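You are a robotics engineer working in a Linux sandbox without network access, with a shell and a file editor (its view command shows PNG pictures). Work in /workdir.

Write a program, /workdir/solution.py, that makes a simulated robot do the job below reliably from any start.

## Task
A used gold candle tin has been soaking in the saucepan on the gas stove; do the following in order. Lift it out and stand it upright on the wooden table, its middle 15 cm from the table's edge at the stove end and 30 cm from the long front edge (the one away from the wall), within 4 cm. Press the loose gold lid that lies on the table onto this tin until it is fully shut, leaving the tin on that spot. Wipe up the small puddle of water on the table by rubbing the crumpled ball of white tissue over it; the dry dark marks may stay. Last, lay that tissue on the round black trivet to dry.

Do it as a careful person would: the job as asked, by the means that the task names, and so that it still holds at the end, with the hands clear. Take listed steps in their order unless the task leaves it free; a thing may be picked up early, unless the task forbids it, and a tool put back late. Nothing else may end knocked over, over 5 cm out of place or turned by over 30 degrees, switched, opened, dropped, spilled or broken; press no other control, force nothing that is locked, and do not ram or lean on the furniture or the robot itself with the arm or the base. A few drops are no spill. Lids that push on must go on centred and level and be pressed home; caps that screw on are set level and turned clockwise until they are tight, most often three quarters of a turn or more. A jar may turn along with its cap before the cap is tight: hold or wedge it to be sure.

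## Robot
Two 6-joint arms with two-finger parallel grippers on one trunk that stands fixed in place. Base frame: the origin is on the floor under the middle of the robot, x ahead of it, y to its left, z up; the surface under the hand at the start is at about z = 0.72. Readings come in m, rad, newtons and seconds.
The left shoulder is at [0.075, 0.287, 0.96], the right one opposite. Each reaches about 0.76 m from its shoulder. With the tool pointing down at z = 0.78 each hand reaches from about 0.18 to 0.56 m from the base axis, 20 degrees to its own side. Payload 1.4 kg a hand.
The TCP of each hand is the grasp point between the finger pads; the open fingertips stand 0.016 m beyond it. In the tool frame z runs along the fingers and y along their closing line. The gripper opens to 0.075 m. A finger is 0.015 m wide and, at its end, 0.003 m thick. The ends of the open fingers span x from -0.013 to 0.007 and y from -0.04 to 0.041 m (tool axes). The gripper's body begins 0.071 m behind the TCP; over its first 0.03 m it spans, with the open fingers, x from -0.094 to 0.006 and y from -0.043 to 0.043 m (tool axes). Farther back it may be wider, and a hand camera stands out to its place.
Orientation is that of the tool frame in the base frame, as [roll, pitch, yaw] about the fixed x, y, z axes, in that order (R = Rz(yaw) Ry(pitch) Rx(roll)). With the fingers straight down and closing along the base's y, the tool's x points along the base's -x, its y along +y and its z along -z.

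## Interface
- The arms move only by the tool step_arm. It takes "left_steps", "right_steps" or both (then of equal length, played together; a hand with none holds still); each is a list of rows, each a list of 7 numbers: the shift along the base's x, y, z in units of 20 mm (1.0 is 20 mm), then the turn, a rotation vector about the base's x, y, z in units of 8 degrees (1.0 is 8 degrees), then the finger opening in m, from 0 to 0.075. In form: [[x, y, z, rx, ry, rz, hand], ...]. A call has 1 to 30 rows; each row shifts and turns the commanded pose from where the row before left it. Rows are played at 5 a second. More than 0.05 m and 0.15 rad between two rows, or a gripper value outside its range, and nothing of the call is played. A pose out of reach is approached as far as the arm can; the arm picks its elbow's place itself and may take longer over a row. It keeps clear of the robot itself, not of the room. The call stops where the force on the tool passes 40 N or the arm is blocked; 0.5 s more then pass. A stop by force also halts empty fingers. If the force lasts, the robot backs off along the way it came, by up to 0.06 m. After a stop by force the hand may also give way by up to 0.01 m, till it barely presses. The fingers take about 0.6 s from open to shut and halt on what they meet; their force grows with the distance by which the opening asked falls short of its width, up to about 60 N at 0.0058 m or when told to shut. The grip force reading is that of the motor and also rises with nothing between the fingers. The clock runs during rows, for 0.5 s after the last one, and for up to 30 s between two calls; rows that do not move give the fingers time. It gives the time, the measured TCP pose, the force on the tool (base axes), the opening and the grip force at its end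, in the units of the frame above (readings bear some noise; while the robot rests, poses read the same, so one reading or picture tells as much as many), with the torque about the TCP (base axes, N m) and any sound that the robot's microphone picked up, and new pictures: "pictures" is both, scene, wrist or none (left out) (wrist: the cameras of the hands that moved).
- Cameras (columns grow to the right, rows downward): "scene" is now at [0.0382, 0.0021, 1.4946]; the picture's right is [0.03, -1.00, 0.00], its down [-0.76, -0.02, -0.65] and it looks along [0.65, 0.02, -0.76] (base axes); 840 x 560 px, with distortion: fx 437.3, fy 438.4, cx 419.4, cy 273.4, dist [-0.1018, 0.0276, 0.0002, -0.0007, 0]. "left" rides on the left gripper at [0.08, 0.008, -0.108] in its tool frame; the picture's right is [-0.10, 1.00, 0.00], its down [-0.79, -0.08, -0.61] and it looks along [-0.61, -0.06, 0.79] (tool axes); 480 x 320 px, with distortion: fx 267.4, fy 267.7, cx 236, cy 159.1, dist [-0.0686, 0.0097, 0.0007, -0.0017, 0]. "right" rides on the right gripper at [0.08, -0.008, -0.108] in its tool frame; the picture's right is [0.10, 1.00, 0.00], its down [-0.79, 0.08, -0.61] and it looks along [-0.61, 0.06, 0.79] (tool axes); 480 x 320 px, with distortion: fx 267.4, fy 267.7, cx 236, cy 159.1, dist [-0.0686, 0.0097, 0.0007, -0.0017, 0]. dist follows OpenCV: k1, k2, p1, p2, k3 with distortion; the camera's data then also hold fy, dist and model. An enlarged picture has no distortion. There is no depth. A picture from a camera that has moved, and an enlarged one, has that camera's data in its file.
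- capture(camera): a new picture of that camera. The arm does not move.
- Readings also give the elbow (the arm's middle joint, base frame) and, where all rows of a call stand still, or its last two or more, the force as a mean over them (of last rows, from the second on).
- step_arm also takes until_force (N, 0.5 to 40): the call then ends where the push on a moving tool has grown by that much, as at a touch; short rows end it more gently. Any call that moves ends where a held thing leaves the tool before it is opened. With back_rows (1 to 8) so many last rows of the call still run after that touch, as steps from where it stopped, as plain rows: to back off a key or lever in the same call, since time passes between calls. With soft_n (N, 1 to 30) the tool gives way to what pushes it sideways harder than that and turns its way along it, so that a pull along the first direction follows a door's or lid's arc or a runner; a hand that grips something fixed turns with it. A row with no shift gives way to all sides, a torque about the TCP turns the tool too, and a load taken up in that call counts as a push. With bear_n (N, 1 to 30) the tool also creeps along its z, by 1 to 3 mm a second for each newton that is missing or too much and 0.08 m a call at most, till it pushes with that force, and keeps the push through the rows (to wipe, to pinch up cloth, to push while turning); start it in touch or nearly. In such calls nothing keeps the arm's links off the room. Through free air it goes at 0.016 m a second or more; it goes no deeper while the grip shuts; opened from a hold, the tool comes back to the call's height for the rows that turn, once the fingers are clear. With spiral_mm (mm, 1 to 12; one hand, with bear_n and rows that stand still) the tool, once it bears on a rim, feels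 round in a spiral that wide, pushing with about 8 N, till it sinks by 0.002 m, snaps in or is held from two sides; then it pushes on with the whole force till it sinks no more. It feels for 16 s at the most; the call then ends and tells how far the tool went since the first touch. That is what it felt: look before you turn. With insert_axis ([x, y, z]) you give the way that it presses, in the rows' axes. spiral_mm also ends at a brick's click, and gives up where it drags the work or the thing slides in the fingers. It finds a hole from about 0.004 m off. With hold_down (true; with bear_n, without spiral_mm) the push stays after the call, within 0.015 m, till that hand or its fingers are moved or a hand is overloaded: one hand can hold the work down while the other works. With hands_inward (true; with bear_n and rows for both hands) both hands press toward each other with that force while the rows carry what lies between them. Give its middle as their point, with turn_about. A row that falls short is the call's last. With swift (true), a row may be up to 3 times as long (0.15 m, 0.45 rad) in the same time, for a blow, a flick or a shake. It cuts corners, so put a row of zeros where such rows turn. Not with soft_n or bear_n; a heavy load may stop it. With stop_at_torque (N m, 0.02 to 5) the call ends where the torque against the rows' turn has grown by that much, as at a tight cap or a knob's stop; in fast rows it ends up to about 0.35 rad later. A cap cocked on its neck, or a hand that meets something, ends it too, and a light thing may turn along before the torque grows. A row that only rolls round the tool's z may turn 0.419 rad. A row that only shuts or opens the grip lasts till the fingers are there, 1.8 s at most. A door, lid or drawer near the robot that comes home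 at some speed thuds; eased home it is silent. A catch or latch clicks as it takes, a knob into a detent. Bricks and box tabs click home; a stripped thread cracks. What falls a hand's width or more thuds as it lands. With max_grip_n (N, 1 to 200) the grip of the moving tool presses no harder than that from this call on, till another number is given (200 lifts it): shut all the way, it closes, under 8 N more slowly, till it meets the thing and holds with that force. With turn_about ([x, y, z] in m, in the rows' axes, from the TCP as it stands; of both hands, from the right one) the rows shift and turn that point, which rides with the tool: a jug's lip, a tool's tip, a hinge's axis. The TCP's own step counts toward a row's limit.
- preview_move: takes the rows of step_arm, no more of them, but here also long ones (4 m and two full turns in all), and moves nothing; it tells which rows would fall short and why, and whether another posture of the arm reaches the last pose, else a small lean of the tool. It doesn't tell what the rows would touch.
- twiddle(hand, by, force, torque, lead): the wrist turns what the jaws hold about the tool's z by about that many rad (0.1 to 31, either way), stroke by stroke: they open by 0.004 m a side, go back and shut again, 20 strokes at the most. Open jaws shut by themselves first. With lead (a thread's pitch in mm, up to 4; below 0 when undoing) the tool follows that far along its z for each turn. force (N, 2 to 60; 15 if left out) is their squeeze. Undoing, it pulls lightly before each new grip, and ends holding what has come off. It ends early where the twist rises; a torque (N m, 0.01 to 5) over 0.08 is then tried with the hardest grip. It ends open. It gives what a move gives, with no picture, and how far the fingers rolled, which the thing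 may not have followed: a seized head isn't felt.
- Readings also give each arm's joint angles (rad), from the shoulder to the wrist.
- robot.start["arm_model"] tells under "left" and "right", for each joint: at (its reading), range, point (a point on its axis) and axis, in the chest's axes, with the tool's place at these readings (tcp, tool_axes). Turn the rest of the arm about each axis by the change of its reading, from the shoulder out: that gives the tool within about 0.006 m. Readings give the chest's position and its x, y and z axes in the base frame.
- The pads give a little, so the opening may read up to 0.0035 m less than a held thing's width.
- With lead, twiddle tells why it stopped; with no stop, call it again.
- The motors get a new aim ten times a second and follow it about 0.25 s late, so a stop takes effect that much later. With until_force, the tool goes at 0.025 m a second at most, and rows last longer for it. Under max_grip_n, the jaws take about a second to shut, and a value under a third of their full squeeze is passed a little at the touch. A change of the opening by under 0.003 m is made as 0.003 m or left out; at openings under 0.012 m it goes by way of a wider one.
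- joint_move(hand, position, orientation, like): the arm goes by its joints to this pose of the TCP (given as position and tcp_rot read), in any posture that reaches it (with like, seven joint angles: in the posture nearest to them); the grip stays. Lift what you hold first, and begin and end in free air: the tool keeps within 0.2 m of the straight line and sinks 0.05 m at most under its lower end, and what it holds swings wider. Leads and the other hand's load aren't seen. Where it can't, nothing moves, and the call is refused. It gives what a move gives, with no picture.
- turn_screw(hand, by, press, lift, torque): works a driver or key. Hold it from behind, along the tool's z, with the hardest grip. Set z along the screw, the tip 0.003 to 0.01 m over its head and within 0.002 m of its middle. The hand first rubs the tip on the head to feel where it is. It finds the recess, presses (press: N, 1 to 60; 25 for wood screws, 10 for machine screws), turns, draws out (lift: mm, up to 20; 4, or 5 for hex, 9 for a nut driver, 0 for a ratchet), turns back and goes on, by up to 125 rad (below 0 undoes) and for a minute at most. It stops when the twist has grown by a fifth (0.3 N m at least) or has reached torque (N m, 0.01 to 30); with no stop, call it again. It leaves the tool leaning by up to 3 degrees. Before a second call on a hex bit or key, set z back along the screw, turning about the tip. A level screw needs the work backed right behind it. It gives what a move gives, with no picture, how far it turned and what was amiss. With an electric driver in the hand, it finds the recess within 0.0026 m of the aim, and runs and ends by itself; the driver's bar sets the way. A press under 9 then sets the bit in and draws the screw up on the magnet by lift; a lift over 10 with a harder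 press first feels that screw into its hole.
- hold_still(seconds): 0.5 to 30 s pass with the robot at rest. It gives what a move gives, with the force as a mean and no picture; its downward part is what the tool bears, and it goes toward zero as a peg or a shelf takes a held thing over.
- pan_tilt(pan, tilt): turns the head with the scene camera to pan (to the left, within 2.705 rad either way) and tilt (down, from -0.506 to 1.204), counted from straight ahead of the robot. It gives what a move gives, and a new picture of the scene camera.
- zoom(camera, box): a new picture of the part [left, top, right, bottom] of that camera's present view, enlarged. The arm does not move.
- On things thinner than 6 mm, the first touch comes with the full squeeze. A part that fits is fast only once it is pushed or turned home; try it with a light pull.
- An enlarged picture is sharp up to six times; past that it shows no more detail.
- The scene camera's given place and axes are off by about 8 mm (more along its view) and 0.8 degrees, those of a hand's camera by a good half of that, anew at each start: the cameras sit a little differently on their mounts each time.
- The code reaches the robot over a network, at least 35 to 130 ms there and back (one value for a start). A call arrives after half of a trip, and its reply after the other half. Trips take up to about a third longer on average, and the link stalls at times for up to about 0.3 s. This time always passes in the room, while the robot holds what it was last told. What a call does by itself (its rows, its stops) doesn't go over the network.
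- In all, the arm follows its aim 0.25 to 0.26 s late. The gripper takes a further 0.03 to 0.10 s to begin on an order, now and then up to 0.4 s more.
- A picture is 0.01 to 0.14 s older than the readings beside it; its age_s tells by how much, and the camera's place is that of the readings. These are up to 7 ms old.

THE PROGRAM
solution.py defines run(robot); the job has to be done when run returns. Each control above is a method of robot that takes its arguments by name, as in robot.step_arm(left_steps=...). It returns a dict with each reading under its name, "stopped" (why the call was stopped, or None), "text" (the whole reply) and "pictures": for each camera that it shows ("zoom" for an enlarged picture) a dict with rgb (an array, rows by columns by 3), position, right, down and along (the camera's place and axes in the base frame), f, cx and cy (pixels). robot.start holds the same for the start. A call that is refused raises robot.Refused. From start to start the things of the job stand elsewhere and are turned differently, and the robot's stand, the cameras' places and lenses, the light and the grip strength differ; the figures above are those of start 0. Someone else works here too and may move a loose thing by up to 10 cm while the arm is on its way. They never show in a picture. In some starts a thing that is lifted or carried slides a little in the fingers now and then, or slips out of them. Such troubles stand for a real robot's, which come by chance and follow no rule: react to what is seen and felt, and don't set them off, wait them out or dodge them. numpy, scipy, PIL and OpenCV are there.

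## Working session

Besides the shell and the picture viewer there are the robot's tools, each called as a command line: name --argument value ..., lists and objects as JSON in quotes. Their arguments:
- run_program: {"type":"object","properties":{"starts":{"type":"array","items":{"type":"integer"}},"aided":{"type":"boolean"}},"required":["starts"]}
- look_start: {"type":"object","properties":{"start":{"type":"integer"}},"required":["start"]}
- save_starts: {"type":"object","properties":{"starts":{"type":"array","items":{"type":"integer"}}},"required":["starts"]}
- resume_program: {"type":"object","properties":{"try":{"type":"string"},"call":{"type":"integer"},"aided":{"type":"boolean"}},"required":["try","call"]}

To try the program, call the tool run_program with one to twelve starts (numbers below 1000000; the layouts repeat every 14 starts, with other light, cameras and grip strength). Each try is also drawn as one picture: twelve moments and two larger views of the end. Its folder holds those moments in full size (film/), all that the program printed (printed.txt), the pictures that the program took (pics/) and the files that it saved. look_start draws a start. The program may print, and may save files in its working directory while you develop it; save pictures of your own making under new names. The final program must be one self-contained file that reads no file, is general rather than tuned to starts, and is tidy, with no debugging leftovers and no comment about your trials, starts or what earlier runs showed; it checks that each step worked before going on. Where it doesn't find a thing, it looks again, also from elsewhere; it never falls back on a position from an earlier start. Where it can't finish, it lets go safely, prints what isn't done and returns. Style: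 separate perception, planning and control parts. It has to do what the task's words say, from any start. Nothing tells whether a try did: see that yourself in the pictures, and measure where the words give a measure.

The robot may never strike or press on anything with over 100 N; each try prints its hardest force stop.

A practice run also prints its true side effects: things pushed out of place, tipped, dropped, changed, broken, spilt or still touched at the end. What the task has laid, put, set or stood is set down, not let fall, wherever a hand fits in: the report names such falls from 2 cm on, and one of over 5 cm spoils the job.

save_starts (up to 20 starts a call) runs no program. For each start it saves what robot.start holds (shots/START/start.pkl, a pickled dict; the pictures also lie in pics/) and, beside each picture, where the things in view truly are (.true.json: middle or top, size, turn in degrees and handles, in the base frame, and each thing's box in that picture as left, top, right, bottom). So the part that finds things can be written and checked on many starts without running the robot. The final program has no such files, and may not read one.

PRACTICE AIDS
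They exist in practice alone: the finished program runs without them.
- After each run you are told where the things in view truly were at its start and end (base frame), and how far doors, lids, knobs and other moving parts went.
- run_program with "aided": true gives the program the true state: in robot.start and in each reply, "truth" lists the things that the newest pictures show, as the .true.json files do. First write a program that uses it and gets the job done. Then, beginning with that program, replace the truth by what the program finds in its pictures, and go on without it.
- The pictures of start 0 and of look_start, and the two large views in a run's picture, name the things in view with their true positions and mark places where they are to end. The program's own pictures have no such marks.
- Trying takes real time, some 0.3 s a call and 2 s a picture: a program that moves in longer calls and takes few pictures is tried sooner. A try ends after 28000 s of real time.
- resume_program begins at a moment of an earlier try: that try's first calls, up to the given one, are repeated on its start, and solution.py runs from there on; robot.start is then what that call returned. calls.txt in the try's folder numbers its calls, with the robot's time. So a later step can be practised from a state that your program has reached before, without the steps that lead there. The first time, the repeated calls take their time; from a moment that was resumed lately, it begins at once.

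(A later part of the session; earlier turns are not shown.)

```bash
cd /workdir && cat src/d_kin.py src/e_ctl.py
```

```text
# ----------------------------------------------------------------------------------------------
# Planning
# ----------------------------------------------------------------------------------------------

STANDOFF = 0.085  # from how far back along its fingers a hand takes its first look at a thing


class Kinematics:
    """One arm's six moving joints, from the shoulder to the wrist."""

    ELBOW = 2

    def __init__(self, model, chest):
        limits = np.array(model["range"])
        self.moving = np.flatnonzero(limits[:, 1] > limits[:, 0])
        self.low, self.high = limits[self.moving].T
        self.zero = np.array(model["at"])[self.moving]
        self.points = np.array(model["point"])[self.moving] + chest
        self.axes = unit(np.array(model["axis"])[self.moving])
        self.tcp = np.array(model["tcp"]) + chest
        self.tool = Rotation.from_matrix(np.array(model["tool_axes"]).T).as_matrix()

    def forward(self, joints):
        """The tool's place and axes, and their change with each joint."""
        rotation, shift, points, axes = np.eye(3), np.zeros(3), [], []
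        for point, axis, step in zip(self.points, self.axes, turn(self.axes * (joints - self.zero)[:, None])):
            points.append(rotation @ point + shift)
            axes.append(rotation @ axis)
            rotation = rotation @ step
            shift = points[-1] - rotation @ point
        place = rotation @ self.tcp + shift
        return place, rotation @ self.tool, np.c_[np.cross(axes, place - np.array(points)), axes].T

    def inverse(self, place, axes, seed, margin=-0.03):
        """Joint angles for the pose that keep the margin from their limits, or None."""
        joints = np.array(seed, float)
        for _ in range(40):
            here, facing, jacobian = self.forward(joints)
            miss = np.r_[place - here, rotvec(axes @ facing.T)]
            if np.abs(miss).max() < 2e-5:
                fits = np.all(joints >= self.low + margin) and np.all(joints <= self.high - margin)
                return joints if fits else None
            step = np.linalg.solve(jacobian.T @ jacobian + 1e-5 * np.eye(6), jacobian.T @ miss)
            joints = np.clip(joints + step / max(1.0, np.abs(step).max() / 0.4), self.low - 0.03, self.high + 0.03)
        return None

    def bearing(self, place):
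        """The heading from the shoulder to the place."""
        return float(np.arctan2(*(place - self.points[0])[1::-1]))

    def solve(self, place, axes, margin=0.05):
        """Joint angles for the pose in the elbow-up posture, or None."""
        swing = self.zero[0] + self.axes[0, 2] * (self.bearing(place) - self.bearing(self.points[3]))
        return self.inverse(place, axes, [swing, 0.7, 1.5, 0.6, np.pi / 2, 0.0], margin)


def hand_outline():
    """Points on the open fingers, and on the gripper's body and camera, in the tool frame."""
    share = np.linspace(0, 1, 9)[:, None]
    fingers = [np.array(tip) * (1 - share) + np.array(base) * share
               for tip, base in (((0.007, 0.041, 0.016), (0.007, 0.06, -0.071)),
                                 ((-0.007, 0.041, 0.016), (-0.094, 0.08, -0.071)))]
    body = [(x, y, -0.071) for x in np.linspace(-0.094, 0.006, 5) for y in np.linspace(0, 0.075, 4)]
    stalk = [(x, 0.015, -0.101) for x in np.linspace(0.006, 0.089, 7)]
    camera = [(x, y, z) for x, z in ((0.07, -0.095), (0.089, -0.101), (0.102, -0.119)) for y in (0.0, 0.02)]
    return [np.r_[half, half * [1, -1, 1]] for half in (np.vstack(fingers), np.array(body + stalk + camera))]


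class Obstacles:
    """What stands in the hand's way, as upright columns given by their tops."""

    FINGERS, BODY = hand_outline()

    def __init__(self, tops):
        self.tops = np.vstack([np.zeros((1, 3))] + list(tops))

    def clearance(self, place, axes):
        """How far the hand in this pose stays from the columns, and its body from the table."""
        body = place + self.BODY @ axes.T
        apart = np.r_[body, place + self.FINGERS @ axes.T][:, None] - self.tops[
            np.linalg.norm((self.tops - place)[:, :2], axis=1) < 0.19]
        apart[..., 2] = np.maximum(apart[..., 2], 0)
        return float(np.linalg.norm(apart, axis=-1).min(initial=body[:, 2].min() - TABLE_Z))


def disc(centre, radius):
    """Points that fill a level disc."""
    return np.vstack([Ring(centre, UP, r).points(int(r / 0.0015) + 3) for r in np.arange(radius, 0, -0.012)])


def pan_tops(pan):
    reaches = np.arange(HANDLE_END, PAN_RADIUS, -0.008)[:, None]
    half_width = np.minimum(0.014, 0.5 * (HANDLE_END - reaches)) * np.cross(UP, pan.handle)
    return np.vstack([Ring(pan.rim.centre, UP, PAN_RADIUS + r).points(72) for r in (-0.005, 0.005)]
                     + [pan.rim.centre + pan.handle * reaches + side * half_width for side in (-1, 0, 1)])


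def obstacles_in(scene, others, without=None):
    """The pan, the trivet, the clutter and the other rings; the clutter round one place is left out."""
    clutter = find_clutter(scene.top, scene.table)
    rings = list(others) + ([scene.trivet] if scene.trivet else [])
    if without is not None:
        clutter = clutter[np.linalg.norm((clutter - without)[:, :2], axis=1) > 0.055]
    return Obstacles([clutter + UP * 0.015, pan_tops(scene.pan)] + [disc(ring.centre, ring.radius) for ring in rings])


def best_yaw(kinematics, obstacles, place, top, tilt):
    """The cost and heading of the best way to come to the place with this tilt, and to rise to the height top."""
    bearing = kinematics.bearing(place)
    if kinematics.solve(at_height(place, top), tool_axes(bearing, tilt)) is None:
        return np.inf, bearing
    options = []
    for swing in np.radians(np.arange(-50, 51, 5)):
        axes = tool_axes(bearing + swing, tilt)
        clearance = min(obstacles.clearance(place - back * axes[:, 2], axes) for back in (0.0, STANDOFF / 2, STANDOFF))
        options.append((max(0.0, (0.022 - clearance) / 0.006) ** 2 + (swing / 0.6) ** 2, bearing + swing))
    best = np.inf, bearing
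    for cost, yaw in sorted(options):
        if cost >= best[0]:
            break
        low, high = (kinematics.solve(at_height(place, z), tool_axes(yaw, tilt)) for z in (place[2] - 0.01, top))
        if low is not None and high is not None and high[kinematics.ELBOW] > 0.35:
            best = min(best, (cost + max(0.0, (1.1 - low[kinematics.ELBOW]) / 0.2) ** 2, yaw))
    return best


def plan_postures(kinematics, obstacles, places, top, least_tilt=20):
    """One tilt and a heading for each place: clear of things, and short of the arm's full stretch."""
    best = np.inf, None, None
    for tilt in np.radians(np.arange(least_tilt, 53, 2)):
        if (tilt / 0.4) ** 2 < best[0]:
            costs, yaws = zip(*(best_yaw(kinematics, obstacles, place, top, tilt) for place in places))
            if sum(costs) + (tilt / 0.4) ** 2 < best[0]:
                best = sum(costs) + (tilt / 0.4) ** 2, tilt, yaws
    if best[1] is None:
        raise Setback(f"the hand does not reach {places[0].round(2)}")
    return best[1:]


def grip_pose(kind, ring, yaw, tilt):
    """The tool's place and axes with the pads on both sides of the thing."""
    axes = align(UP, ring.normal) @ tool_axes(yaw, tilt)
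    return ring.centre - kind.sink * ring.normal - kind.lead * axes[:, 2], axes


def carrying_pose(held, centre, normal, yaw):
    """The tool's place and axes that bring the held ring (tool frame) to this centre and normal."""
    axes = tool_axes(yaw, angle_between(held.normal, -UP))
    axes = align(axes @ held.normal, normal) @ axes
    return centre - axes @ held.centre, axes


def free_places(kinematics, scene, obstacles, farthest):
    """Dry places on the table, a hand's width apart and up to that far from the shoulder, the roomiest first."""
    places = np.array([at_height(kinematics.points[0], TABLE_Z) + reach * heading(yaw)
                       for reach in np.arange(0.32, farthest, 0.015) for yaw in np.arange(-1.2, 1.2, 0.04)])
    places = places[scene.table.holds(places, 0.08)]
    taken = np.vstack([obstacles.tops] + [patch.points[::4] for patch in find_water(scene.top, scene.table, 0.0003)])
    room = np.linalg.norm((places[:, None] - taken)[..., :2], axis=-1).min(1)
    chosen = []
    for place in places[np.argsort(-room)]:
        if all(flat_distance(place, other) > 0.06 for other in chosen):
            chosen.append(place)
    return chosen


def soaking_rub(middle, yaw):
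    """The fingertips' way for a dry tissue that trails behind them: small circles, then arcs round the water."""
    start = middle + 0.030 * heading(yaw)
    circles = [start + 0.007 * heading(angle) for angle in np.arange(0, 10 * np.pi, np.pi / 6)]
    arcs = [middle + 0.034 * heading(yaw + 1.9 * np.sin(phase)) for phase in np.arange(0, 4.01 * np.pi, np.pi / 16)]
    return np.array([start] + circles), np.array(arcs)


def keep_off(points, rings, margin):
    """The points, moved as far as needed to stay a margin outside the rings."""
    for ring in rings:
        away = (points - ring.centre) * [1, 1, 0]
        points = points + unit(away) * np.maximum(ring.radius + margin - np.linalg.norm(away, axis=1), 0)[:, None]
    return points


def wiping_strokes(water, yaw, margin):
    """The turning points of strokes that run to and fro over the wet points and a margin round them."""
    ahead, aside = heading(yaw), heading(yaw + np.pi / 2)
    near, far = (water @ ahead).min() - margin, (water @ ahead).max() + margin
    right, left = (water @ aside).min() - margin, (water @ aside).max() + margin
    lanes = np.linspace(near, far, int((far - near) / 0.011) + 2)
    return np.array([lane * ahead + end * aside + TABLE_Z * UP
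                     for i, lane in enumerate(lanes) for end in np.linspace(right, left, 6)[::(-1) ** i]])


# ----------------------------------------------------------------------------------------------
# Control
# ----------------------------------------------------------------------------------------------

class Link:
    """The robot's controls, remembering the newest readings."""

    def __init__(self, robot):
        self.robot = robot
        self.readings = robot.start
        self.sounds = ""

    def call(self, control, **arguments):
        try:
            reply = getattr(self.robot, control)(**arguments)
        except self.robot.Refused as refusal:
            raise Setback(f"{control} was refused: {refusal}") from refusal
        self.sounds += str(reply.get("heard") or "")
        if "left_position" in reply:
            self.readings = reply
        return reply


class Arm:
    """One soft arm. Each joint trails its aim by a friction band, which is learnt and made up for."""

    ROW_SHIFT, ROW_TURN = 0.02, np.radians(8)
    BAND = np.array([0.002, 0.014, 0.010, 0.009, 0.003, 0.002])
    STIFFNESS = np.array([80.0, 80.0, 80.0, 40.0, 20.0, 20.0])
    LEAST_STEP = np.array([0.0004, 0.0008, 0.0012, 0.0015, 0.0015, 0.002])

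    def __init__(self, link, side):
        self.link, self.side = link, side
        start = link.readings
        self.kinematics = Kinematics(start["arm_model"][side], np.array(start["chest position"]))
        self.aim = self.pose()
        self.sag, self.band = np.zeros(6), self.BAND.copy()
        self.opening = OPEN
        place, axes = self.pose()
        camera = View(start["pictures"][side])
        self.lens = start["pictures"][side]
        self.camera_place, self.camera_axes = (camera.position - place) @ axes, camera.axes @ axes
        self.calibrated = False

    def read(self, name):
        return np.array(self.link.readings[f"{self.side}_{name}"], float)

    def pose(self):
        return self.read("position"), Rotation.from_euler("xyz", self.read("tcp_rot")).as_matrix()

    def gap(self):
        return float(self.read("finger_gap"))

    def joints(self):
        read = self.read("joint angles")[self.kinematics.moving]
        matched = self.kinematics.inverse(*self.pose(), read)
        return read if matched is None else matched

    def play(self, aims, **options):
        """Plays one row for each aimed pose; tells why the arm stopped, if it did."""
        rows = []
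        for place, axes in aims:
            shift, swing = place - self.aim[0], rotvec(axes @ self.aim[1].T)
            parts = int(max(np.linalg.norm(shift) / 0.045, np.linalg.norm(swing) / 0.14)) + 1
            row = np.r_[shift / self.ROW_SHIFT, swing / self.ROW_TURN] / parts
            rows += [row.tolist() + [self.opening]] * parts
            self.aim = place, axes
        for first in range(0, len(rows), 30):
            reply = self.link.call("step_arm", **{f"{self.side}_steps": rows[first:first + 30]}, **options)
            if reply["stopped"]:
                self.aim, self.sag = self.pose(), np.zeros(6)
                return reply["stopped"]
        return None

    def move(self, place, axes, speed=0.12, straight=True, free=True):
        """Takes the tool to the pose, on a straight line or else by the shortest way of its joints."""
        here, facing = self.pose()
        start = self.joints()
        goal = self.kinematics.inverse(place, axes, start) if straight else self.kinematics.solve(place, axes, 0.0)
        if goal is None:
            raise Setback(f"the {self.side} hand does not reach {place.round(3)}")
        swing = rotvec(axes @ facing.T)
        count = int(max(np.linalg.norm(place - here), 0.2 * np.linalg.norm(swing)) / (0.2 * speed)) + 1
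        shares = np.linspace(0, 1, count + 1 + (count > 2))
        if count > 2:
            shares = 0.5 * shares + 0.25 * (1 - np.cos(np.pi * shares))
        path = [start]
        for share in shares[1:]:
            point = start + share * (goal - start)
            if straight:
                exact = self.kinematics.inverse(here + share * (place - here), turn(share * swing) @ facing, point)
                point = point if exact is None else exact
            path.append(point)
        return self.follow(path, free)

    def trace(self, corners, axes, speed):
        """Takes the tool through the places at an even speed without a halt."""
        corners = np.vstack([self.pose()[0], corners])
        lengths = np.r_[0, np.cumsum(np.linalg.norm(np.diff(corners, axis=0), axis=1))]
        stops = np.linspace(0, lengths[-1], int(lengths[-1] / (0.2 * speed)) + 2)[1:]
        path = [self.joints()]
        for place in np.stack([np.interp(stops, lengths, column) for column in corners.T], -1):
            path.append(self.kinematics.inverse(place, axes, path[-1]))
            if path[-1] is None:
                raise Setback(f"the {self.side} hand does not reach {place.round(3)}")
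        return self.follow(path, False)

    def follow(self, path, free):
        """Plays the joint angles, each joint led by its friction; a move in free air teaches that friction."""
        steps = np.diff(path, axis=0)
        ways = np.sign(steps) * (np.abs(steps) * len(steps) > self.LEAST_STEP)
        aims = np.array(path) + self.sag + self.band * np.vstack([ways[:1], ways])
        stopped = self.play([self.kinematics.forward(aim)[:2] for aim in aims])
        if free and not stopped:
            self.learn_friction(aims[-1], path[0], ways[-1], steps[-1] * len(steps))
        return stopped

    def learn_friction(self, aim, start, ways, pace):
        reached = self.joints()
        surprise = aim - reached - self.sag - self.band * ways
        slid = ((reached - start) * ways > 0.003) & (np.abs(pace) > 0.003)
        short = (surprise * ways > 0) & (ways != 0)
        surprise = np.clip(surprise, -0.03, 0.03) * np.where(slid, 1.0, 0.5 * short)
        self.sag += 0.35 * surprise
        self.band = np.clip(self.band + 0.1 * surprise * ways, 0.3 * self.BAND, 2.5 * self.BAND)

    def go(self, place, axes, speed=0.12, straight=True, within=None):
        """A move through free air; with within, it is trimmed until the tool reads that near."""
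        for _ in range(4):
            stopped = self.move(place, axes, speed, straight)
            if stopped:
                raise Setback(f"the {self.side} arm stopped: {stopped}")
            if within is None or np.linalg.norm(self.pose()[0] - place) < within:
                return

    def shift(self, by, speed=0.08):
        place, axes = self.pose()
        self.go(place + by, axes, speed)

    def touch_down(self, depth):
        """Lowers the tool in small steps until it rests on something, and takes the load off it."""
        start, axes = self.pose()
        heights = [start[2]]
        for drop in np.arange(0.008, depth + 0.016, 0.004):
            stopped = self.move(start - UP * drop, axes, 0.03, free=False)
            heights.append(self.pose()[0][2])
            if stopped:
                raise Setback(f"the {self.side} arm stopped: {stopped}")
            if len(heights) > 3 and heights[-4] - heights[-1] < 0.003 and heights[-1] > start[2] - drop + 0.008:
                self.relax()
                return
        raise Setback(f"the {self.side} hand felt nothing under it")

    def bearing_aim(self, joints, force):
        """The aim with which the tool, resting on something at these joints, pushes with the force."""
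        torques = self.kinematics.forward(joints)[2][:3].T @ force
        stretch = torques / self.STIFFNESS
        return self.kinematics.forward(joints + self.sag + stretch + np.clip(stretch, -self.band, self.band))[:2]

    def relax(self):
        """Takes the load off the joints without moving the tool."""
        self.play([self.kinematics.forward(self.joints() + self.sag)[:2]])

    def fingers(self, opening, **options):
        self.opening = opening
        self.play([self.aim] * 4, **options)
        return self.gap()

    def mounted(self, picture):
        place, axes = self.pose()
        return View(picture, place + axes @ self.camera_place, self.camera_axes @ axes.T)

    def look(self, points=None, margin=0.3):
        """The hand camera's picture, enlarged round the points if any are given."""
        if points is None:
            return self.mounted(self.link.call("capture", camera=self.side)["pictures"][self.side])
        box = self.mounted(self.lens).box_around(points, margin)
        return self.mounted(self.link.call("zoom", camera=self.side, box=box)["pictures"]["zoom"])

    def calibrate_camera(self):
        """Finds how the hand camera sits on its mount, from the open fingertips."""
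        place, axes = self.pose()
        corners = np.array([[x, y, TIP[2]] for x in (0.02, -0.016) for y in (-0.058, 0.058)])
        view = self.look(place + corners @ axes.T, 0.0)
        view.position, view.axes = self.camera_place, self.camera_axes
        found = camera_from_fingertips(view, self.gap())
        if found is not None and np.linalg.norm(found - self.camera_place) < 0.018:
            self.camera_place, self.calibrated = found, True
        return self.calibrated
```

```bash
cd /workdir && sed -n 1,330p src/f_job.py
```

```text
class Hand(Arm):
    """An arm's skills. Its offset leads from the scene camera's places to the arm's own readings."""

    def __init__(self, link, side, rest, safe_z):
        super().__init__(link, side)
        self.rest, self.safe_z = rest, safe_z
        self.offset = np.zeros(3)
        self.origin = None

    def rise(self):
        place, axes = self.pose()
        if place[2] < self.safe_z - 0.01:
            self.go(at_height(place, self.safe_z), axes, 0.1)

    def travel(self, place, axes, speed=0.2):
        """Up, across and down."""
        self.rise()
        self.go(at_height(place, max(place[2], self.safe_z)), axes, speed, straight=False)
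        if place[2] < self.safe_z:
            self.go(place, axes)

    def park(self):
        if np.linalg.norm(self.pose()[0] - self.rest[0]) > 0.03:
            self.travel(*self.rest)

    def check_camera(self, scene, obstacles):
        """Shows the open fingertips to the hand camera in front of bare wood."""
        for background in [] if self.calibrated else free_places(self.kinematics, scene, obstacles, 0.58)[:3]:
            yaw = self.kinematics.bearing(background)
            place, axes = background - 0.1 * heading(yaw) + 0.1 * UP, tool_axes(yaw, np.radians(20))
            if self.kinematics.solve(at_height(place, self.safe_z), axes) is not None \
                    and obstacles.clearance(place, axes) > 0.025:
                self.travel(place, axes)
                if self.calibrate_camera():
                    return

    def sight(self, kind, ring, doubt, lean, least, view=None):
        """The ring as the hand camera sees it near the expected one."""
        view = view or self.look(Ring(ring.centre, ring.normal, ring.radius + doubt).points(12), 0.12)
        found = fit_ring(view, kind.edges(view, ring.centre), ring, doubt, doubt, lean)
        if found.support < least:
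            raise Setback(f"the {kind.name} is not where the {self.side} hand expects it")
        return found

    def sight_held(self, kind, held, doubt=0.006, view=None):
        """The held thing's ring in the tool frame, after whatever it has slid."""
        self.feel(kind)
        pose = self.pose()
        held = self.sight(kind, held.in_base(*pose), doubt, 0.08, 0.3, view).in_tool(*pose)
        if self.calibrated:
            held.centre[1] *= kind is OPEN_TIN
        return held

    def feel(self, kind):
        if abs(self.gap() - kind.width + 0.0015) > 0.004:
            raise Setback(f"the {kind.name} is not between the fingers")

    def approach(self, kind, seen, yaw, tilt, lean=0.08):
        """Goes to look at a thing that the scene camera saw, and gives its ring."""
        ring, axes = seen.shifted(self.offset), tool_axes(yaw, tilt)
        self.travel(ring.centre - STANDOFF * axes[:, 2], axes)
        ring = self.sight(kind, ring, 0.035, lean, 0.5)
        self.offset = ring.centre - seen.centre
        return ring

    def grip(self, kind, ring, yaw, tilt):
        """Looks and moves in turn until the fingers are round the thing, grips it and gives its ring as it stood."""
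        for height in (0.04, 0.025, 0.025, 0.025, 0.025):
            place, axes = grip_pose(kind, ring, yaw, tilt)
            self.go(place + ring.normal * (height - (place - ring.centre) @ ring.normal), axes, 0.06)
            ring = self.sight(kind, ring, 0.008, 0.03, 0.45)
            sideways = (ring.centre - self.pose()[0]) @ axes[:, 1]
            if height < 0.03 and abs(sideways) < 0.3 * (OPEN - kind.width):
                break
        place, axes = grip_pose(kind, ring, yaw, tilt)
        self.go(place, axes, 0.05, within=0.004)
        if np.linalg.norm(self.pose()[0] - place) > 0.006:
            raise Setback(f"the fingers do not get round the {kind.name}")
        self.fingers(0.0, max_grip_n=25)
        self.feel(kind)
        self.origin = self.pose()
        return ring

    def set_down(self, place, axes):
        """Lowers the load until it stands, which is due with the tool at this pose, and lets go."""
        if flat_distance(self.pose()[0], place) > 0.02:
            self.travel(place + UP * 0.022, axes, 0.12)
        else:
            self.go(place + UP * min(0.022, self.pose()[0][2] - place[2]), axes, 0.08)
        self.touch_down(0.045)
        self.release()

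    def release(self):
        self.fingers(OPEN)
        self.origin = None
        self.shift(UP * 0.045, 0.05)

    def clear(self):
        """Puts what the hand still holds back where it was taken, and parks the hand."""
        if self.origin is not None and self.gap() > 0.0005:
            origin, self.origin = self.origin, None
            self.set_down(*origin)
        self.origin = None
        if self.opening < OPEN:
            self.fingers(OPEN)
        self.park()


# ----------------------------------------------------------------------------------------------
# The job
# ----------------------------------------------------------------------------------------------

class Job:
    """Looks at the work place, does the first step that is not done yet, and looks again."""

    TRIES = 5
    SEATING_TILT = 28
    LID_NUDGES = 0.0013 * np.array([(0, 0), (0, 0), (-1, 0), (0, 1), (1, 0), (0, -1), (-1, 1), (1, 1), (1, -1), (-1, -1)])

    def __init__(self, robot):
        self.link = Link(robot)
        self.lookout = Lookout(self.link)
        self.left = Hand(self.link, "left", (np.array([0.26, 0.48, 0.99]), tool_axes(0.35, 0.17)), PAN_RIM_Z + 0.08)
        self.right = Hand(self.link, "right", (np.array([0.24, -0.52, 0.99]), tool_axes(-0.52, 0.17)), TABLE_Z + 0.125)
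        self.tin_place = self.tissue_place = None
        self.lid_taken = self.shut = self.wiped = False

    def next_step(self):
        kind, tin = self.lookout.tin(self.tin_place, self.lid_taken)
        self.tin_place = tin.centre
        self.shut &= kind is LIDDED_TIN
        spot = self.lookout.scene.table.spot
        note("tin", kind.name, tin.centre, round(tin.support, 2), "spot", spot, "off", round(flat_distance(tin.centre, spot), 4))
        if flat_distance(tin.centre, spot) > (0.028 if self.lid_taken else 0.018) and (self.shut or kind is OPEN_TIN):
            return self.stand_tin, (kind, tin)
        if not self.shut:
            return self.shut_tin, (kind, tin)
        if STOP_AFTER_LID:
            return None, ()
        tissue = self.lookout.tissue(spot if self.tissue_place is None else self.tissue_place)
        self.tissue_place = tissue.centre
        trivet, across = self.lookout.trivet()
        note("tissue", tissue.centre, round(tissue.area * 1e4), "trivet", trivet.centre, across)
        if not self.wiped:
            return self.wipe, (tin, tissue, trivet, across)
        if np.percentile(np.linalg.norm((tissue.points - trivet.centre)[:, :2], axis=1), 90) > TRIVET_RADIUS - 0.01:
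            return self.move_tissue, (tin, tissue, trivet, across)
        return None, ()

    def stand_tin(self, kind, seen):
        hand, scene = self.left, self.lookout.scene
        goal = at_height(scene.table.spot, TABLE_Z + kind.height)
        obstacles = obstacles_in(scene, [], seen.centre)
        tilt, (yaw, goal_yaw) = plan_postures(hand.kinematics, obstacles,
                                              [place - 0.01 * UP for place in (seen.centre, goal)], hand.safe_z)
        note("plan", np.degrees([tilt, yaw, goal_yaw]))
        hand.check_camera(scene, obstacles_in(scene, [seen]))
        ring = hand.grip(kind, hand.approach(kind, seen, yaw, tilt), yaw, tilt)
        held = ring.in_tool(*hand.pose())
        hand.rise()
        held = hand.sight_held(kind, held)
        self.tin_place = goal
        goal, upright = goal + hand.offset, turn(UP * (goal_yaw - yaw)) @ ring.normal
        place, axes = carrying_pose(held, goal, upright, goal_yaw)
        hand.travel(place + UP * 0.035, axes, 0.12)
        hand.origin = place, axes
        hand.set_down(*carrying_pose(hand.sight_held(kind, held), goal, upright, goal_yaw))

    def shut_tin(self, kind, tin):
        hand = self.right
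        seen = self.lookout.lid() if kind is OPEN_TIN else tin
        scene = self.lookout.scene
        obstacles = obstacles_in(scene, [tin] if kind is OPEN_TIN else [], seen.centre)
        tilt, (yaw,) = plan_postures(hand.kinematics, obstacles, [seen.centre], hand.safe_z, self.SEATING_TILT)
        note("plan", np.degrees([tilt, yaw]), seen.centre)
        hand.check_camera(scene, obstacles_in(scene, [tin, seen]))
        lid = hand.approach(LID, seen, yaw, tilt, 0.08 if kind is OPEN_TIN else 0.3)
        if kind is OPEN_TIN or angle_between(lid.normal, UP) > np.radians(7):
            lid = hand.grip(LID, lid, yaw, tilt)
            self.lid_taken = True
            if tilt > np.radians(self.SEATING_TILT + 3):
                lid = self.regrip_lid(lid, scene, obstacles)
            held = lid.in_tool(*hand.pose())
            hand.shift(UP * 0.03, 0.05)
            rim = Ring(at_height(tin.centre, TABLE_Z + TIN_HEIGHT) + hand.offset, UP, RIM_RADIUS)
            lid = self.seat_lid(hand.sight_held(LID, held), rim, hand.kinematics.bearing(rim.centre))
        self.press_lid(lid)

    def regrip_lid(self, lid, scene, obstacles):
        """A lid gripped far out is held edge-on to the camera: it is set down nearer and gripped more steeply."""
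        hand = self.right
        place = free_places(hand.kinematics, scene, obstacles, 0.44)[0] + LID_HEIGHT * UP
        tilt, (yaw,) = plan_postures(hand.kinematics, obstacles, [place], hand.safe_z, self.SEATING_TILT)
        note("regrip", place, np.degrees([tilt, yaw]))
        lid, held = Ring(place + hand.offset, lid.normal, LID_RADIUS), lid.in_tool(*hand.pose())
        hand.set_down(*carrying_pose(held, lid.centre, lid.normal, yaw))
        axes = tool_axes(yaw, tilt)
        hand.go(lid.centre - 0.8 * STANDOFF * axes[:, 2], axes)
        return hand.grip(LID, hand.sight(LID, lid, 0.025, 0.08, 0.5), yaw, tilt)

    def seat_lid(self, held, rim, yaw):
        """Lowers the held lid over the rim; where it lands on the rim instead, it is aimed anew."""
        hand = self.right
        frame = turn(UP * yaw)

        def pose_over(height, nudge):
            centre = rim.centre + rim.normal * (LID_HEIGHT + height) + frame[:, :2] @ nudge
            return carrying_pose(held, centre, rim.normal, yaw)

        hand.travel(*pose_over(0.05, np.zeros(2)), 0.12)
        doubt = 0.025
        for nudge in self.LID_NUDGES:
            for height, lean, least in ((0.042, 0.05, 0.4), (0.022, 0.003, 0.25)):
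                hand.go(*pose_over(height, nudge), 0.05)
                around = Ring(rim.centre, UP, RIM_RADIUS + doubt / 2)
                view = hand.look(np.r_[around.points(12), held.in_base(*hand.pose()).points(12)], 0.12)
                held = hand.sight_held(LID, held, 0.004, view)
                rim = hand.sight(OPEN_TIN, rim, doubt, lean, least, view)
                doubt = 0.003
                note("  seat", height, "rim", rim.centre, np.degrees(rim.normal[:2]).round(1), round(rim.support, 2), "held", held.centre, np.degrees(held.normal[:2]).round(1), round(held.support, 2))
            for _ in range(5):
                place, axes = pose_over(0.005, nudge)
                hand.go(place, axes, 0.04)
                miss = hand.pose()[0] - place
                if np.linalg.norm(np.cross(miss, rim.normal)) < 0.0008 and miss[2] < 0.003:
                    break
            probe(hand, held, rim, frame, "hover")
            stopped = hand.move(*pose_over(-0.008, nudge), 0.02, free=False)
            lid = hand.sight_held(LID, held).in_base(*hand.pose())
            probe(hand, lid.in_tool(*hand.pose()), rim, frame, "down")
            if not stopped and (lid.centre - rim.centre) @ rim.normal < LID_HEIGHT - 0.0045:
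                hand.offset = rim.centre - at_height(self.tin_place, TABLE_Z + TIN_HEIGHT)
                hand.relax()
                hand.release()
                lid = hand.sight(LID, lid, 0.01, 0.15, 0.45)
                note("released", (lid.centre - rim.centre) @ frame, np.degrees(angle_between(lid.normal, rim.normal)), lid.support)
                if angle_between(lid.normal, rim.normal) > np.radians(6):
                    raise Setback("the lid sits askew")
                return lid
            hand.shift(UP * 0.015, 0.03)
            doubt = 0.012
        raise Setback("the lid does not go over the rim")

    def press_lid(self, lid):
        """Presses the middle of the lid with the shut fingers, harder and harder until it snaps home."""
        hand = self.right
        hand.fingers(0.0, max_grip_n=20)
        axes = tool_axes(hand.kinematics.bearing(lid.centre), np.radians(12))
        hand.go(lid.centre + 0.016 * UP - TIP[2] * axes[:, 2], axes, 0.06, within=0.003)
        hand.touch_down(0.03)
        joints = hand.joints()
        for force in (8, 14, 20, 26, 32):
            if "snap" in self.link.sounds or hand.play([hand.bearing_aim(joints, -force * UP)] * 3):
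                break
            note("press", force, hand.pose()[0], hand.read("ft_force"), hand.gap())
        hand.relax()
        hand.shift(UP * 0.04, 0.05)
        self.shut = True

    def pinch_tissue(self, tin, tissue, trivet, share):
        """Pinches the tissue that share of the way from its middle to its far edge, and lifts it."""
        hand, scene = self.right, self.lookout.scene
        outward = heading(hand.kinematics.bearing(tissue.centre))
        beyond = share * np.percentile((tissue.points - tissue.centre) @ outward, 99)
        tilt, (yaw,) = plan_postures(hand.kinematics, obstacles_in(scene, [tin], tissue.centre),
                                     [tissue.centre + (beyond - 0.005) * outward + 0.007 * UP], hand.safe_z, 36)
        axes, ahead, aside = tool_axes(yaw, tilt), heading(yaw), heading(yaw + np.pi / 2)
        beyond = share * np.percentile((tissue.points - tissue.centre) @ ahead, 99)
        note("plan", np.degrees([tilt, yaw]), "beyond", beyond, "offset", hand.offset)
        middle = tissue.centre + hand.offset
        for move, back, up in ((hand.travel, 0.07, 0.065), (hand.go, 0.025, 0.045)):
            move(middle - back * ahead + up * UP, axes)
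            seen = tissue_ahead(hand.look(), middle)
            note("  tissue seen", None if seen is None else np.round([(seen - middle) @ ahead * 1e3, (seen - middle) @ aside * 1e3], 1))
            if seen is None or abs((seen - middle) @ aside) > 0.022 or abs((seen - middle) @ ahead) > 0.03:
                raise Setback("the tissue is not where the hand expects it")
            middle = middle + ((seen - middle) @ aside) * aside
        place = middle + beyond * ahead - axes @ TIP
        hand.go(place + 0.025 * UP, axes, 0.06)
        hand.go(place + 0.005 * UP, axes, 0.04, within=0.004)
        hand.touch_down(0.03)
        hand.fingers(0.0, max_grip_n=15)
        hand.origin = hand.pose()
        note("  pinched", hand.pose()[0], ((hand.pose()[0] - place) * 1e3).round(1), hand.gap())
        hand.rise()

    def check_tissue(self):
        hand = self.right
        if not shows_tissue_held(hand.look(), *hand.pose()):
            raise Setback("the tissue does not hang from the fingers")
        tissue_truth(hand)

    def wipe(self, tin, tissue, trivet, across):
        hand = self.right
        water = self.lookout.puddle()
        self.pinch_tissue(tin, tissue, trivet, 0.8)
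        yaw = hand.kinematics.bearing(water.centre)
        axes = tool_axes(yaw, np.radians(34))
        circles, arcs = soaking_rub(water.centre, yaw)
        self.rub([(circles, 0.012), (arcs, 0.03)], axes, tin, trivet)
        for _ in range(WIPES):
            hand.go(at_height(water.centre + 0.14 * heading(yaw - 1.05), hand.safe_z), axes)
            film = self.lookout.film(water.centre, 0.08)
            note("film", round(film.area * 1e4, 1), "of", round(water.area * 1e4, 1))
            if film.area < 0.15 * water.area:
                break
            self.rub([(wiping_strokes(film.points, yaw, 0.008), 0.06)], axes, tin, trivet)
        self.wiped = True
        self.lay_tissue(trivet, across)

    def rub(self, ways, axes, tin, trivet):
        """Sets the tissue down and draws it along each (places, speed) with the fingertips just off the table."""
        hand = self.right
        ways = [(keep_off(keep_off(places, [tin], 0.05), [trivet], 0.02) + hand.offset - axes @ TIP, speed)
                for places, speed in ways]
        start = ways[0][0][0]
        hand.go(at_height(start, hand.safe_z), axes, 0.15, straight=False)
        self.check_tissue()
        hand.go(start + 0.018 * UP, axes, 0.08, within=0.004)
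        hand.touch_down(0.03)
        level = hand.pose()[0][2] + 0.002
        note("  touch", hand.pose()[0], ((hand.pose()[0] - start) * 1e3).round(1))
        for places, speed in ways:
            places[:, 2] = level
            if hand.trace(places, axes, speed):
                break
            tissue_truth(hand)
        hand.rise()
```

```bash
cd /workdir && sed -n 331,700p src/f_job.py; cat dev/mk.sh dev/devwrap.py dev/j1.py
```

```text
    def move_tissue(self, tin, tissue, trivet, across):
        self.pinch_tissue(tin, tissue, trivet, 0.4)
        self.lay_tissue(trivet, across)

    def lay_tissue(self, trivet, across):
        """Lowers the hanging tissue while drawing it across the trivet's bars, and lets go."""
        hand = self.right
        middle = trivet.centre + hand.offset
        yaw = hand.kinematics.bearing(middle)
        across = across * np.sign(across @ heading(yaw))
        tilt, _ = plan_postures(hand.kinematics, Obstacles([]), [middle + 0.03 * across], hand.safe_z, 26)
        axes = tool_axes(yaw, tilt)
        hand.go(at_height(middle - 0.025 * across, hand.safe_z), axes, 0.15, straight=False)
        hand.go(middle - 0.025 * across + 0.065 * UP - axes @ TIP, axes, 0.06)
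        hand.go(middle + 0.025 * across + 0.008 * UP - axes @ TIP, axes, 0.04, within=0.004)
        self.tissue_place = trivet.centre
        hand.fingers(0.04)
        tissue_truth(hand)
        hand.origin = None
        hand.shift(0.045 * UP, 0.05)

    def run(self):
        tries = {}
        while True:
            step = None
            try:
                self.left.clear()
                self.right.clear()
                step, arguments = self.next_step()
                if step is None:
                    return
                tries[step] = tries.get(step, 0) + 1
                if tries[step] > self.TRIES:
                    return
                step(*arguments)
            except Setback as setback:
                note("Setback:", setback)
                if step is None:
                    tries[None] = tries.get(None, 0) + 1
                    if tries[None] > self.TRIES:
                        return
#!/bin/bash
cd /workdir; cat src/[a-f]_*.py dev/devwrap.py dev/$1.py > solution.py; python3 -m py_compile solution.py

# ---- development only ----
import pickle as _pk
class _Log:
    def __init__(s,robot):
        s.r=robot; s.start=robot.start; s.Refused=robot.Refused; s.n=0; s.truth={}; s._t(robot.start)
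        _pk.dump(('start',{},robot.start),open('log.pkl','wb'))
    def _t(s,o):
        for t in o.get('truth',[]) or []:
            if t['name']=='tin lid' and abs(t['size'][0]-0.071)>1e-4: continue
            s.truth[t['name']]=t
    def __getattr__(s,name):
        f=getattr(s.r,name)
        def g(**kw):
            out=f(**kw); s.n+=1; s._t(out)
            with open('log.pkl','ab') as h: _pk.dump((name,kw,out),h)
            if out.get('stopped'): print(s.n,'STOPPED',out['stopped'])
            for l in out.get('text','').split('\n'):
                if 'sound' in l or 'hear' in l or 'micro' in l: print(s.n,l)
            return out
        return g
np.set_printoptions(linewidth=200,suppress=True,precision=4)

def note(*a):
    print(_b.n,'t=%.0f'%_job.link.readings['time'],*a,file=open('notes.txt','a'))
    if a[0] in('Setback:','end','film'): print(_b.n,*a)
STOP_AFTER_LID=False; WIPES=2
def tissue_truth(hand):
    t=_b.truth.get('crumpled tissue')
    if t:
        hand.look(); t=_b.truth['crumpled tissue']; note('    tissue-tcp',((t['centre']-hand.pose()[0])*1e3).round(),'open',t['lies_open'],'tcp',hand.pose()[0],hand.gap())
def probe(hand,held,rim,F,tag):
    l=held.in_base(*hand.pose()); est=(l.centre-l.normal*LID_HEIGHT-rim.centre)@(align(UP,rim.normal)@F)*1e3
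    if 'used tin' in _b.truth:
        if tag=='hover': hand.look(np.r_[rim.points(12),l.points(12)],0.15)
        a,t=_b.truth['tin lid'],_b.truth['used tin']
        note('   ',tag,'est',est.round(1),'true',((np.array(a['centre'])-t['centre']-UP*0.033)@F*1e3).round(1),'tilt',a['tilt'],'lean',np.degrees(angle_between(l.normal,rim.normal)).round(1),'sup',round(held.support,2))
    else: note('   ',tag,'est',est.round(1))
_s=Hand.sight
def _sight(self,kind,ring,doubt,lean,least,view=None):
    f=_s(self,kind,ring,doubt,lean,0,view)
    if view is None or f.support<least: note('  sight',kind.name,f.centre,np.degrees(f.normal[:2]).round(1),'sup',round(f.support,2),'moved',((f.centre-ring.centre)*1e3).round(1),'tool',(f.in_tool(*self.pose()).centre*1e3).round(1))
    if f.support<least: raise Setback(f"the {kind.name} is not where the {self.side} hand expects it")
    return f
Hand.sight=_sight
_c=Arm.calibrate_camera
def _cal(self):
    o=self.camera_place; r=_c(self); note('calib',self.side,r,((self.camera_place-o)*1e3).round(1)); return r
Arm.calibrate_camera=_cal
def run(robot):
    global _b,_job
    _b=_Log(robot); _job=Job(_b); _job.run(); note('end',_job.shut,_job.wiped,_job.link.sounds)
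```

```bash
cd /workdir && ls -la runs/024_start29 runs/024_start26; head -50 runs/024_start29/notes.txt; grep calib runs/02[34]*/notes.txt
```

```text
runs/024_start26:
total 24772
drwxr-xr-x  2 agent agent     4096 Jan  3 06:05 .
drwxr-xr-x 44 agent agent     4096 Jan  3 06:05 ..
-rw-r--r--  1 agent agent     2053 Jan  1  1970 calls.txt
-rw-r--r--  1 agent agent  1484428 Jan  1  1970 film.png
-rw-r--r--  1 agent agent 23782598 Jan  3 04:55 log.pkl
-rw-r--r--  1 agent agent     2842 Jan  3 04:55 notes.txt
-rw-r--r--  1 agent agent       40 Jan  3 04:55 printed.txt
-rw-r--r--  1 agent agent    70050 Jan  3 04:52 solution.py

runs/024_start29:
total 13140
drwxr-xr-x  2 agent agent     4096 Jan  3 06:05 .
drwxr-xr-x 44 agent agent     4096 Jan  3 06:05 ..
-rw-r--r--  1 agent agent      745 Jan  1  1970 calls.txt
-rw-r--r--  1 agent agent  1497096 Jan  1  1970 film.png
-rw-r--r--  1 agent agent 11861457 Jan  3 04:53 log.pkl
-rw-r--r--  1 agent agent     1563 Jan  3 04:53 notes.txt
-rw-r--r--  1 agent agent      462 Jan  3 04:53 printed.txt
-rw-r--r--  1 agent agent    70050 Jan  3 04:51 solution.py
4 t=8 tin tin [0.4399 0.29   0.802 ] 0.93 spot [ 0.4844 -0.0432  0.72  ] off 0.3362
4 t=8 plan [ 26.      -1.518  -38.9733]
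7 t=16 calib left True [ 6.6  0.1 -3.4]
11 t=22   sight tin [0.4281 0.2713 0.8007] [-2.  -1.5] sup 0.93 moved [-11.7 -18.8  -1.3] tool [  8.4 -18.5  80.1]
13 t=24   sight tin [0.432  0.2758 0.803 ] [-1.5 -1.3] sup 0.09 moved [3.9 4.5 2.3] tool [11.6  3.9 36. ]
13 t=24 Setback: the tin is not where the left hand expects it
17 t=30 tin tin [0.4614 0.3133 0.802 ] 0.92 spot [ 0.4844 -0.0432  0.72  ] off 0.3573
17 t=30 plan [ 22.      31.8851 -38.9733]
20 t=36   sight tin [0.4473 0.2917 0.8015] [-1.4 -1.7] sup 0.95 moved [-2.3 -2.8  0.8] tool [ 2.7 -1.5 82.2]
22 t=38   sight tin [0.446  0.2938 0.802 ] [-1.2 -1.8] sup 0.89 moved [-1.3  2.1  0.5] tool [10.7  1.8 36.7]
24 t=40   sight tin [0.4459 0.2939 0.8018] [-1.1 -1.7] sup 0.88 moved [-0.1  0.1 -0.2] tool [ 8.8  0.8 24.3]
28 t=46   sight tin [0.4445 0.2944 0.9191] [-1.5 -2.2] sup 0.76 moved [-0.3  0.5  0.1] tool [-6.  -0.1 -9.6]
31 t=53   sight tin [ 0.4717 -0.0655  0.8098] [-4.3  1.6] sup 0.82 moved [-0.4  0.2 -2.8] tool [-4.5 -0.3 -7.2]
42 t=67 Setback: the left hand does not reach [ 0.472 -0.067  0.909]
42 t=67 Setback: the left hand does not reach [ 0.472 -0.067  0.909]
42 t=67 Setback: the left hand does not reach [ 0.472 -0.067  0.909]
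42 t=67 Setback: the left hand does not reach [ 0.472 -0.067  0.909]
42 t=67 Setback: the left hand does not reach [ 0.472 -0.067  0.909]
42 t=67 Setback: the left hand does not reach [ 0.472 -0.067  0.909]
42 t=67 end False False 
runs/024_start26/notes.txt:7 t=16 calib left True [ 4.3 -1.9  8. ]
runs/024_start26/notes.txt:41 t=66 calib right False [0. 0. 0.]
runs/024_start26/notes.txt:45 t=70 calib right True [-1.1 -2.1  0.5]
runs/024_start29/notes.txt:7 t=16 calib left True [ 6.6  0.1 -3.4]
runs/024_start31/notes.txt:7 t=18 calib left True [-1.3 -2.2  5. ]
runs/024_start31/notes.txt:40 t=73 calib right False [0. 0. 0.]
runs/024_start31/notes.txt:44 t=78 calib right True [ 2.8 -2.5 -1.5]
runs/024_start32/notes.txt:7 t=17 calib left True [ 3.   1.3 -0.5]
runs/024_start32/notes.txt:40 t=66 calib right True [11.5 -1.6  0.7]
runs/024_start33/notes.txt:7 t=14 calib left True [5.7 0.7 2. ]
runs/024_start33/notes.txt:50 t=78 calib right False [0. 0. 0.]
runs/024_start33/notes.txt:54 t=82 calib right True [ 8.3  3.4 -4.6]
runs/024_start35/notes.txt:7 t=15 calib left True [-5.2  2.8  8.3]
runs/024_start35/notes.txt:42 t=66 calib right True [-0.4 -1.7  4.9]
```

```bash
cd /workdir && cat dev/util.py dev/sv.py dev/show.py dev/wet.py dev/t_plan.py; ls shots shots/*| head -40; df -h /workdir; ls -la runs/02*/log.pkl | head -30
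```

```text
import pickle, numpy as np, cv2, sys
sys.path.insert(0,'/workdir/dev')
from base import *
def load(run):
    L=[]
    with open(f'/workdir/runs/{run}/log.pkl','rb') as h:
        while True:
            try: L.append(pickle.load(h))
            except EOFError: break
    return L
def circ(c,r,n=90,R=np.eye(3)):
    t=np.linspace(0,2*np.pi,n,endpoint=False)
    return np.array(c)+np.c_[r*np.cos(t),r*np.sin(t),0*t]@R.T
def draw(im,uv,col=(0,255,0),k=1,rad=1):
    for u,v in uv:
        if abs(u)<5000 and abs(v)<5000: cv2.circle(im,(int(round(((u+.5)*k-.5)*16)),int(round(((v+.5)*k-.5)*16))),rad*16,col,-1,cv2.LINE_AA,4)
def save(f,ims,cols=2):
    h=max(i.shape[0] for i in ims); w=max(i.shape[1] for i in ims); rows=(len(ims)+cols-1)//cols
    M=np.zeros((rows*h,cols*w,3),np.uint8)
    for n,i in enumerate(ims):
        if i.ndim==2: i=np.dstack([i]*3)
        M[n//cols*h:n//cols*h+i.shape[0],n%cols*w:n%cols*w+i.shape[1]]=i
    cv2.imwrite(f,M[...,::-1])
import sys; sys.path.insert(0,'/workdir/dev')
from util import load,save,draw
import glob
src=''.join(open(f).read()+'\n' for f in sorted(glob.glob('/workdir/src/[abc]*.py')))
exec(src)
np.set_printoptions(linewidth=200,suppress=True,precision=4)
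def truths(L):
    T={}
    for l in L:
        for t in l[2].get('truth',[]) or []:
            if t['name']=='tin lid' and abs(t['size'][0]-0.071)>1e-4: continue
            T[t['name']]=t
    return T
def surveys():
    for s in range(1,13):
        L=load(f'010_start{s}'); yield s,L,truths(L)
import sys
from util import *
# show.py run cols width n...   (n: call numbers, or a:b for a range)
L=load(sys.argv[1]); cols,w=int(sys.argv[2]),int(sys.argv[3]); ims=[]; ns=[]
for a in sys.argv[4:] or ['0:']:
    ns+=list(range(len(L)))[slice(*[int(x) if x else None for x in a.split(':')])] if ':' in a else [int(a)]
for n in ns:
    for c,p in (L[n][2].get('pictures') or {}).items():
        im=cv2.resize(p['rgb'],(w,w*2//3),interpolation=cv2.INTER_AREA); cv2.putText(im,str(n),(4,16),0,0.55,(0,255,0),1); ims.append(im)
save('/workdir/dev/a.png',ims,cols)
from sv import *
def wetpic(pic,tag,c=(0.416,-0.228),half=0.07,size=360):
    v=View(pic); pitch=2*half/size; t=TopView(v,np.array([c[0],c[1],0.72]),half,pitch)
    px=v.project(t.points).astype(np.float32); m=cv2.remap(v.rgb,px[...,0],px[...,1],cv2.INTER_LINEAR)
    im=np.clip((m-np.median(m,(0,1)))*3+128,0,255).astype(np.uint8)[::-1,::-1].copy()
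    a=((t.tint[...,1]>0.18)&(t.tint[...,1]<0.5)&t.seen).sum()*pitch**2*1e4
    cv2.putText(im,f'{tag} {a:.1f}',(4,16),0,0.55,(255,255,0),1); return im
def wetpics(items,cols=4,**k):
    save('a.png',[wetpic(load(r)[n][2]['pictures']['zoom'],f'{r[:3]}:{n}',**k) for r,n in items],cols)
import sys,time; sys.path.insert(0,'/workdir/dev')
from util import load,save
exec(open('/workdir/solution.py').read())
for s in range(1,13):
    L=load(f'010_start{s}'); st=L[0][2]; v=View(L[3][2]['pictures']['scene']); top=whole_top(v,TABLE_Z); pan=find_pan(v); tb=find_table(top,pan)
    sc=Scene(v,top,tb,pan,find_trivet(v,tb)); t0=time.time()
    KL,KR=[Kinematics(st['arm_model'][k],np.array(st['chest position'])) for k in('left','right')]
    tin=at_height(pan.rim.centre,.802); goal=at_height(tb.spot,.774); lid=find_gold_discs(v,tb,.732)[0]; ti=find_tissue(whole_top(v,TISSUE_Z),tb,tb.spot)
    a=plan_postures(KL,obstacles_in(sc,[],tin),[tin-.01*UP,goal-.01*UP],.909)
    R=Ring(goal,UP,.034)
    b=plan_postures(KR,obstacles_in(sc,[R],lid),[lid+.007*UP,goal+.03*UP],.845)
    P=ti.centre+.026*heading(KR.bearing(ti.centre))+.007*UP
    c=plan_postures(KR,obstacles_in(sc,[R],ti.centre),[P],.845)
    d=lambda p:np.degrees(np.r_[p[0],p[1]]).round()
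    print(s,d(a),d(b),d(c),ti.centre,round(ti.area*1e4),'free',np.round(free_places(KL,sc,obstacles_in(sc,[]))[:2],2)[:,:2].tolist(),np.round(free_places(KR,sc,obstacles_in(sc,[R]))[:2],2)[:,:2].tolist(),len(find_hollows(v,tb)),round(time.time()-t0,1))
shots:
0
1
10
11
12
13
2
3
4
5
6
7
8
9

shots/0:
pics
start.pkl

shots/1:
pics
start.pkl

shots/10:
pics
start.pkl

shots/11:
pics
start.pkl

shots/12:
pics
start.pkl

shots/13:
pics
start.pkl

Filesystem      Size  Used Avail Use% Mounted on
/dev/vda        252G  2.1G   80G   3% /
-rw-r--r-- 1 agent agent  2806335 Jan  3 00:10 runs/020_start0/log.pkl
-rw-r--r-- 1 agent agent 13562698 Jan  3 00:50 runs/021_start0/log.pkl
-rw-r--r-- 1 agent agent 12324165 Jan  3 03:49 runs/022_start0/log.pkl
-rw-r--r-- 1 agent agent 21389255 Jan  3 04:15 runs/023_start16/log.pkl
-rw-r--r-- 1 agent agent 21379302 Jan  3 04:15 runs/023_start20/log.pkl
-rw-r--r-- 1 agent agent 23782598 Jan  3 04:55 runs/024_start26/log.pkl
-rw-r--r-- 1 agent agent 11861457 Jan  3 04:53 runs/024_start29/log.pkl
-rw-r--r-- 1 agent agent 29453247 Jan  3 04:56 runs/024_start31/log.pkl
-rw-r--r-- 1 agent agent 22308492 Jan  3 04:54 runs/024_start32/log.pkl
-rw-r--r-- 1 agent agent 29473469 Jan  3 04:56 runs/024_start33/log.pkl
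-rw-r--r-- 1 agent agent 21412113 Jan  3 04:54 runs/024_start35/log.pkl
```

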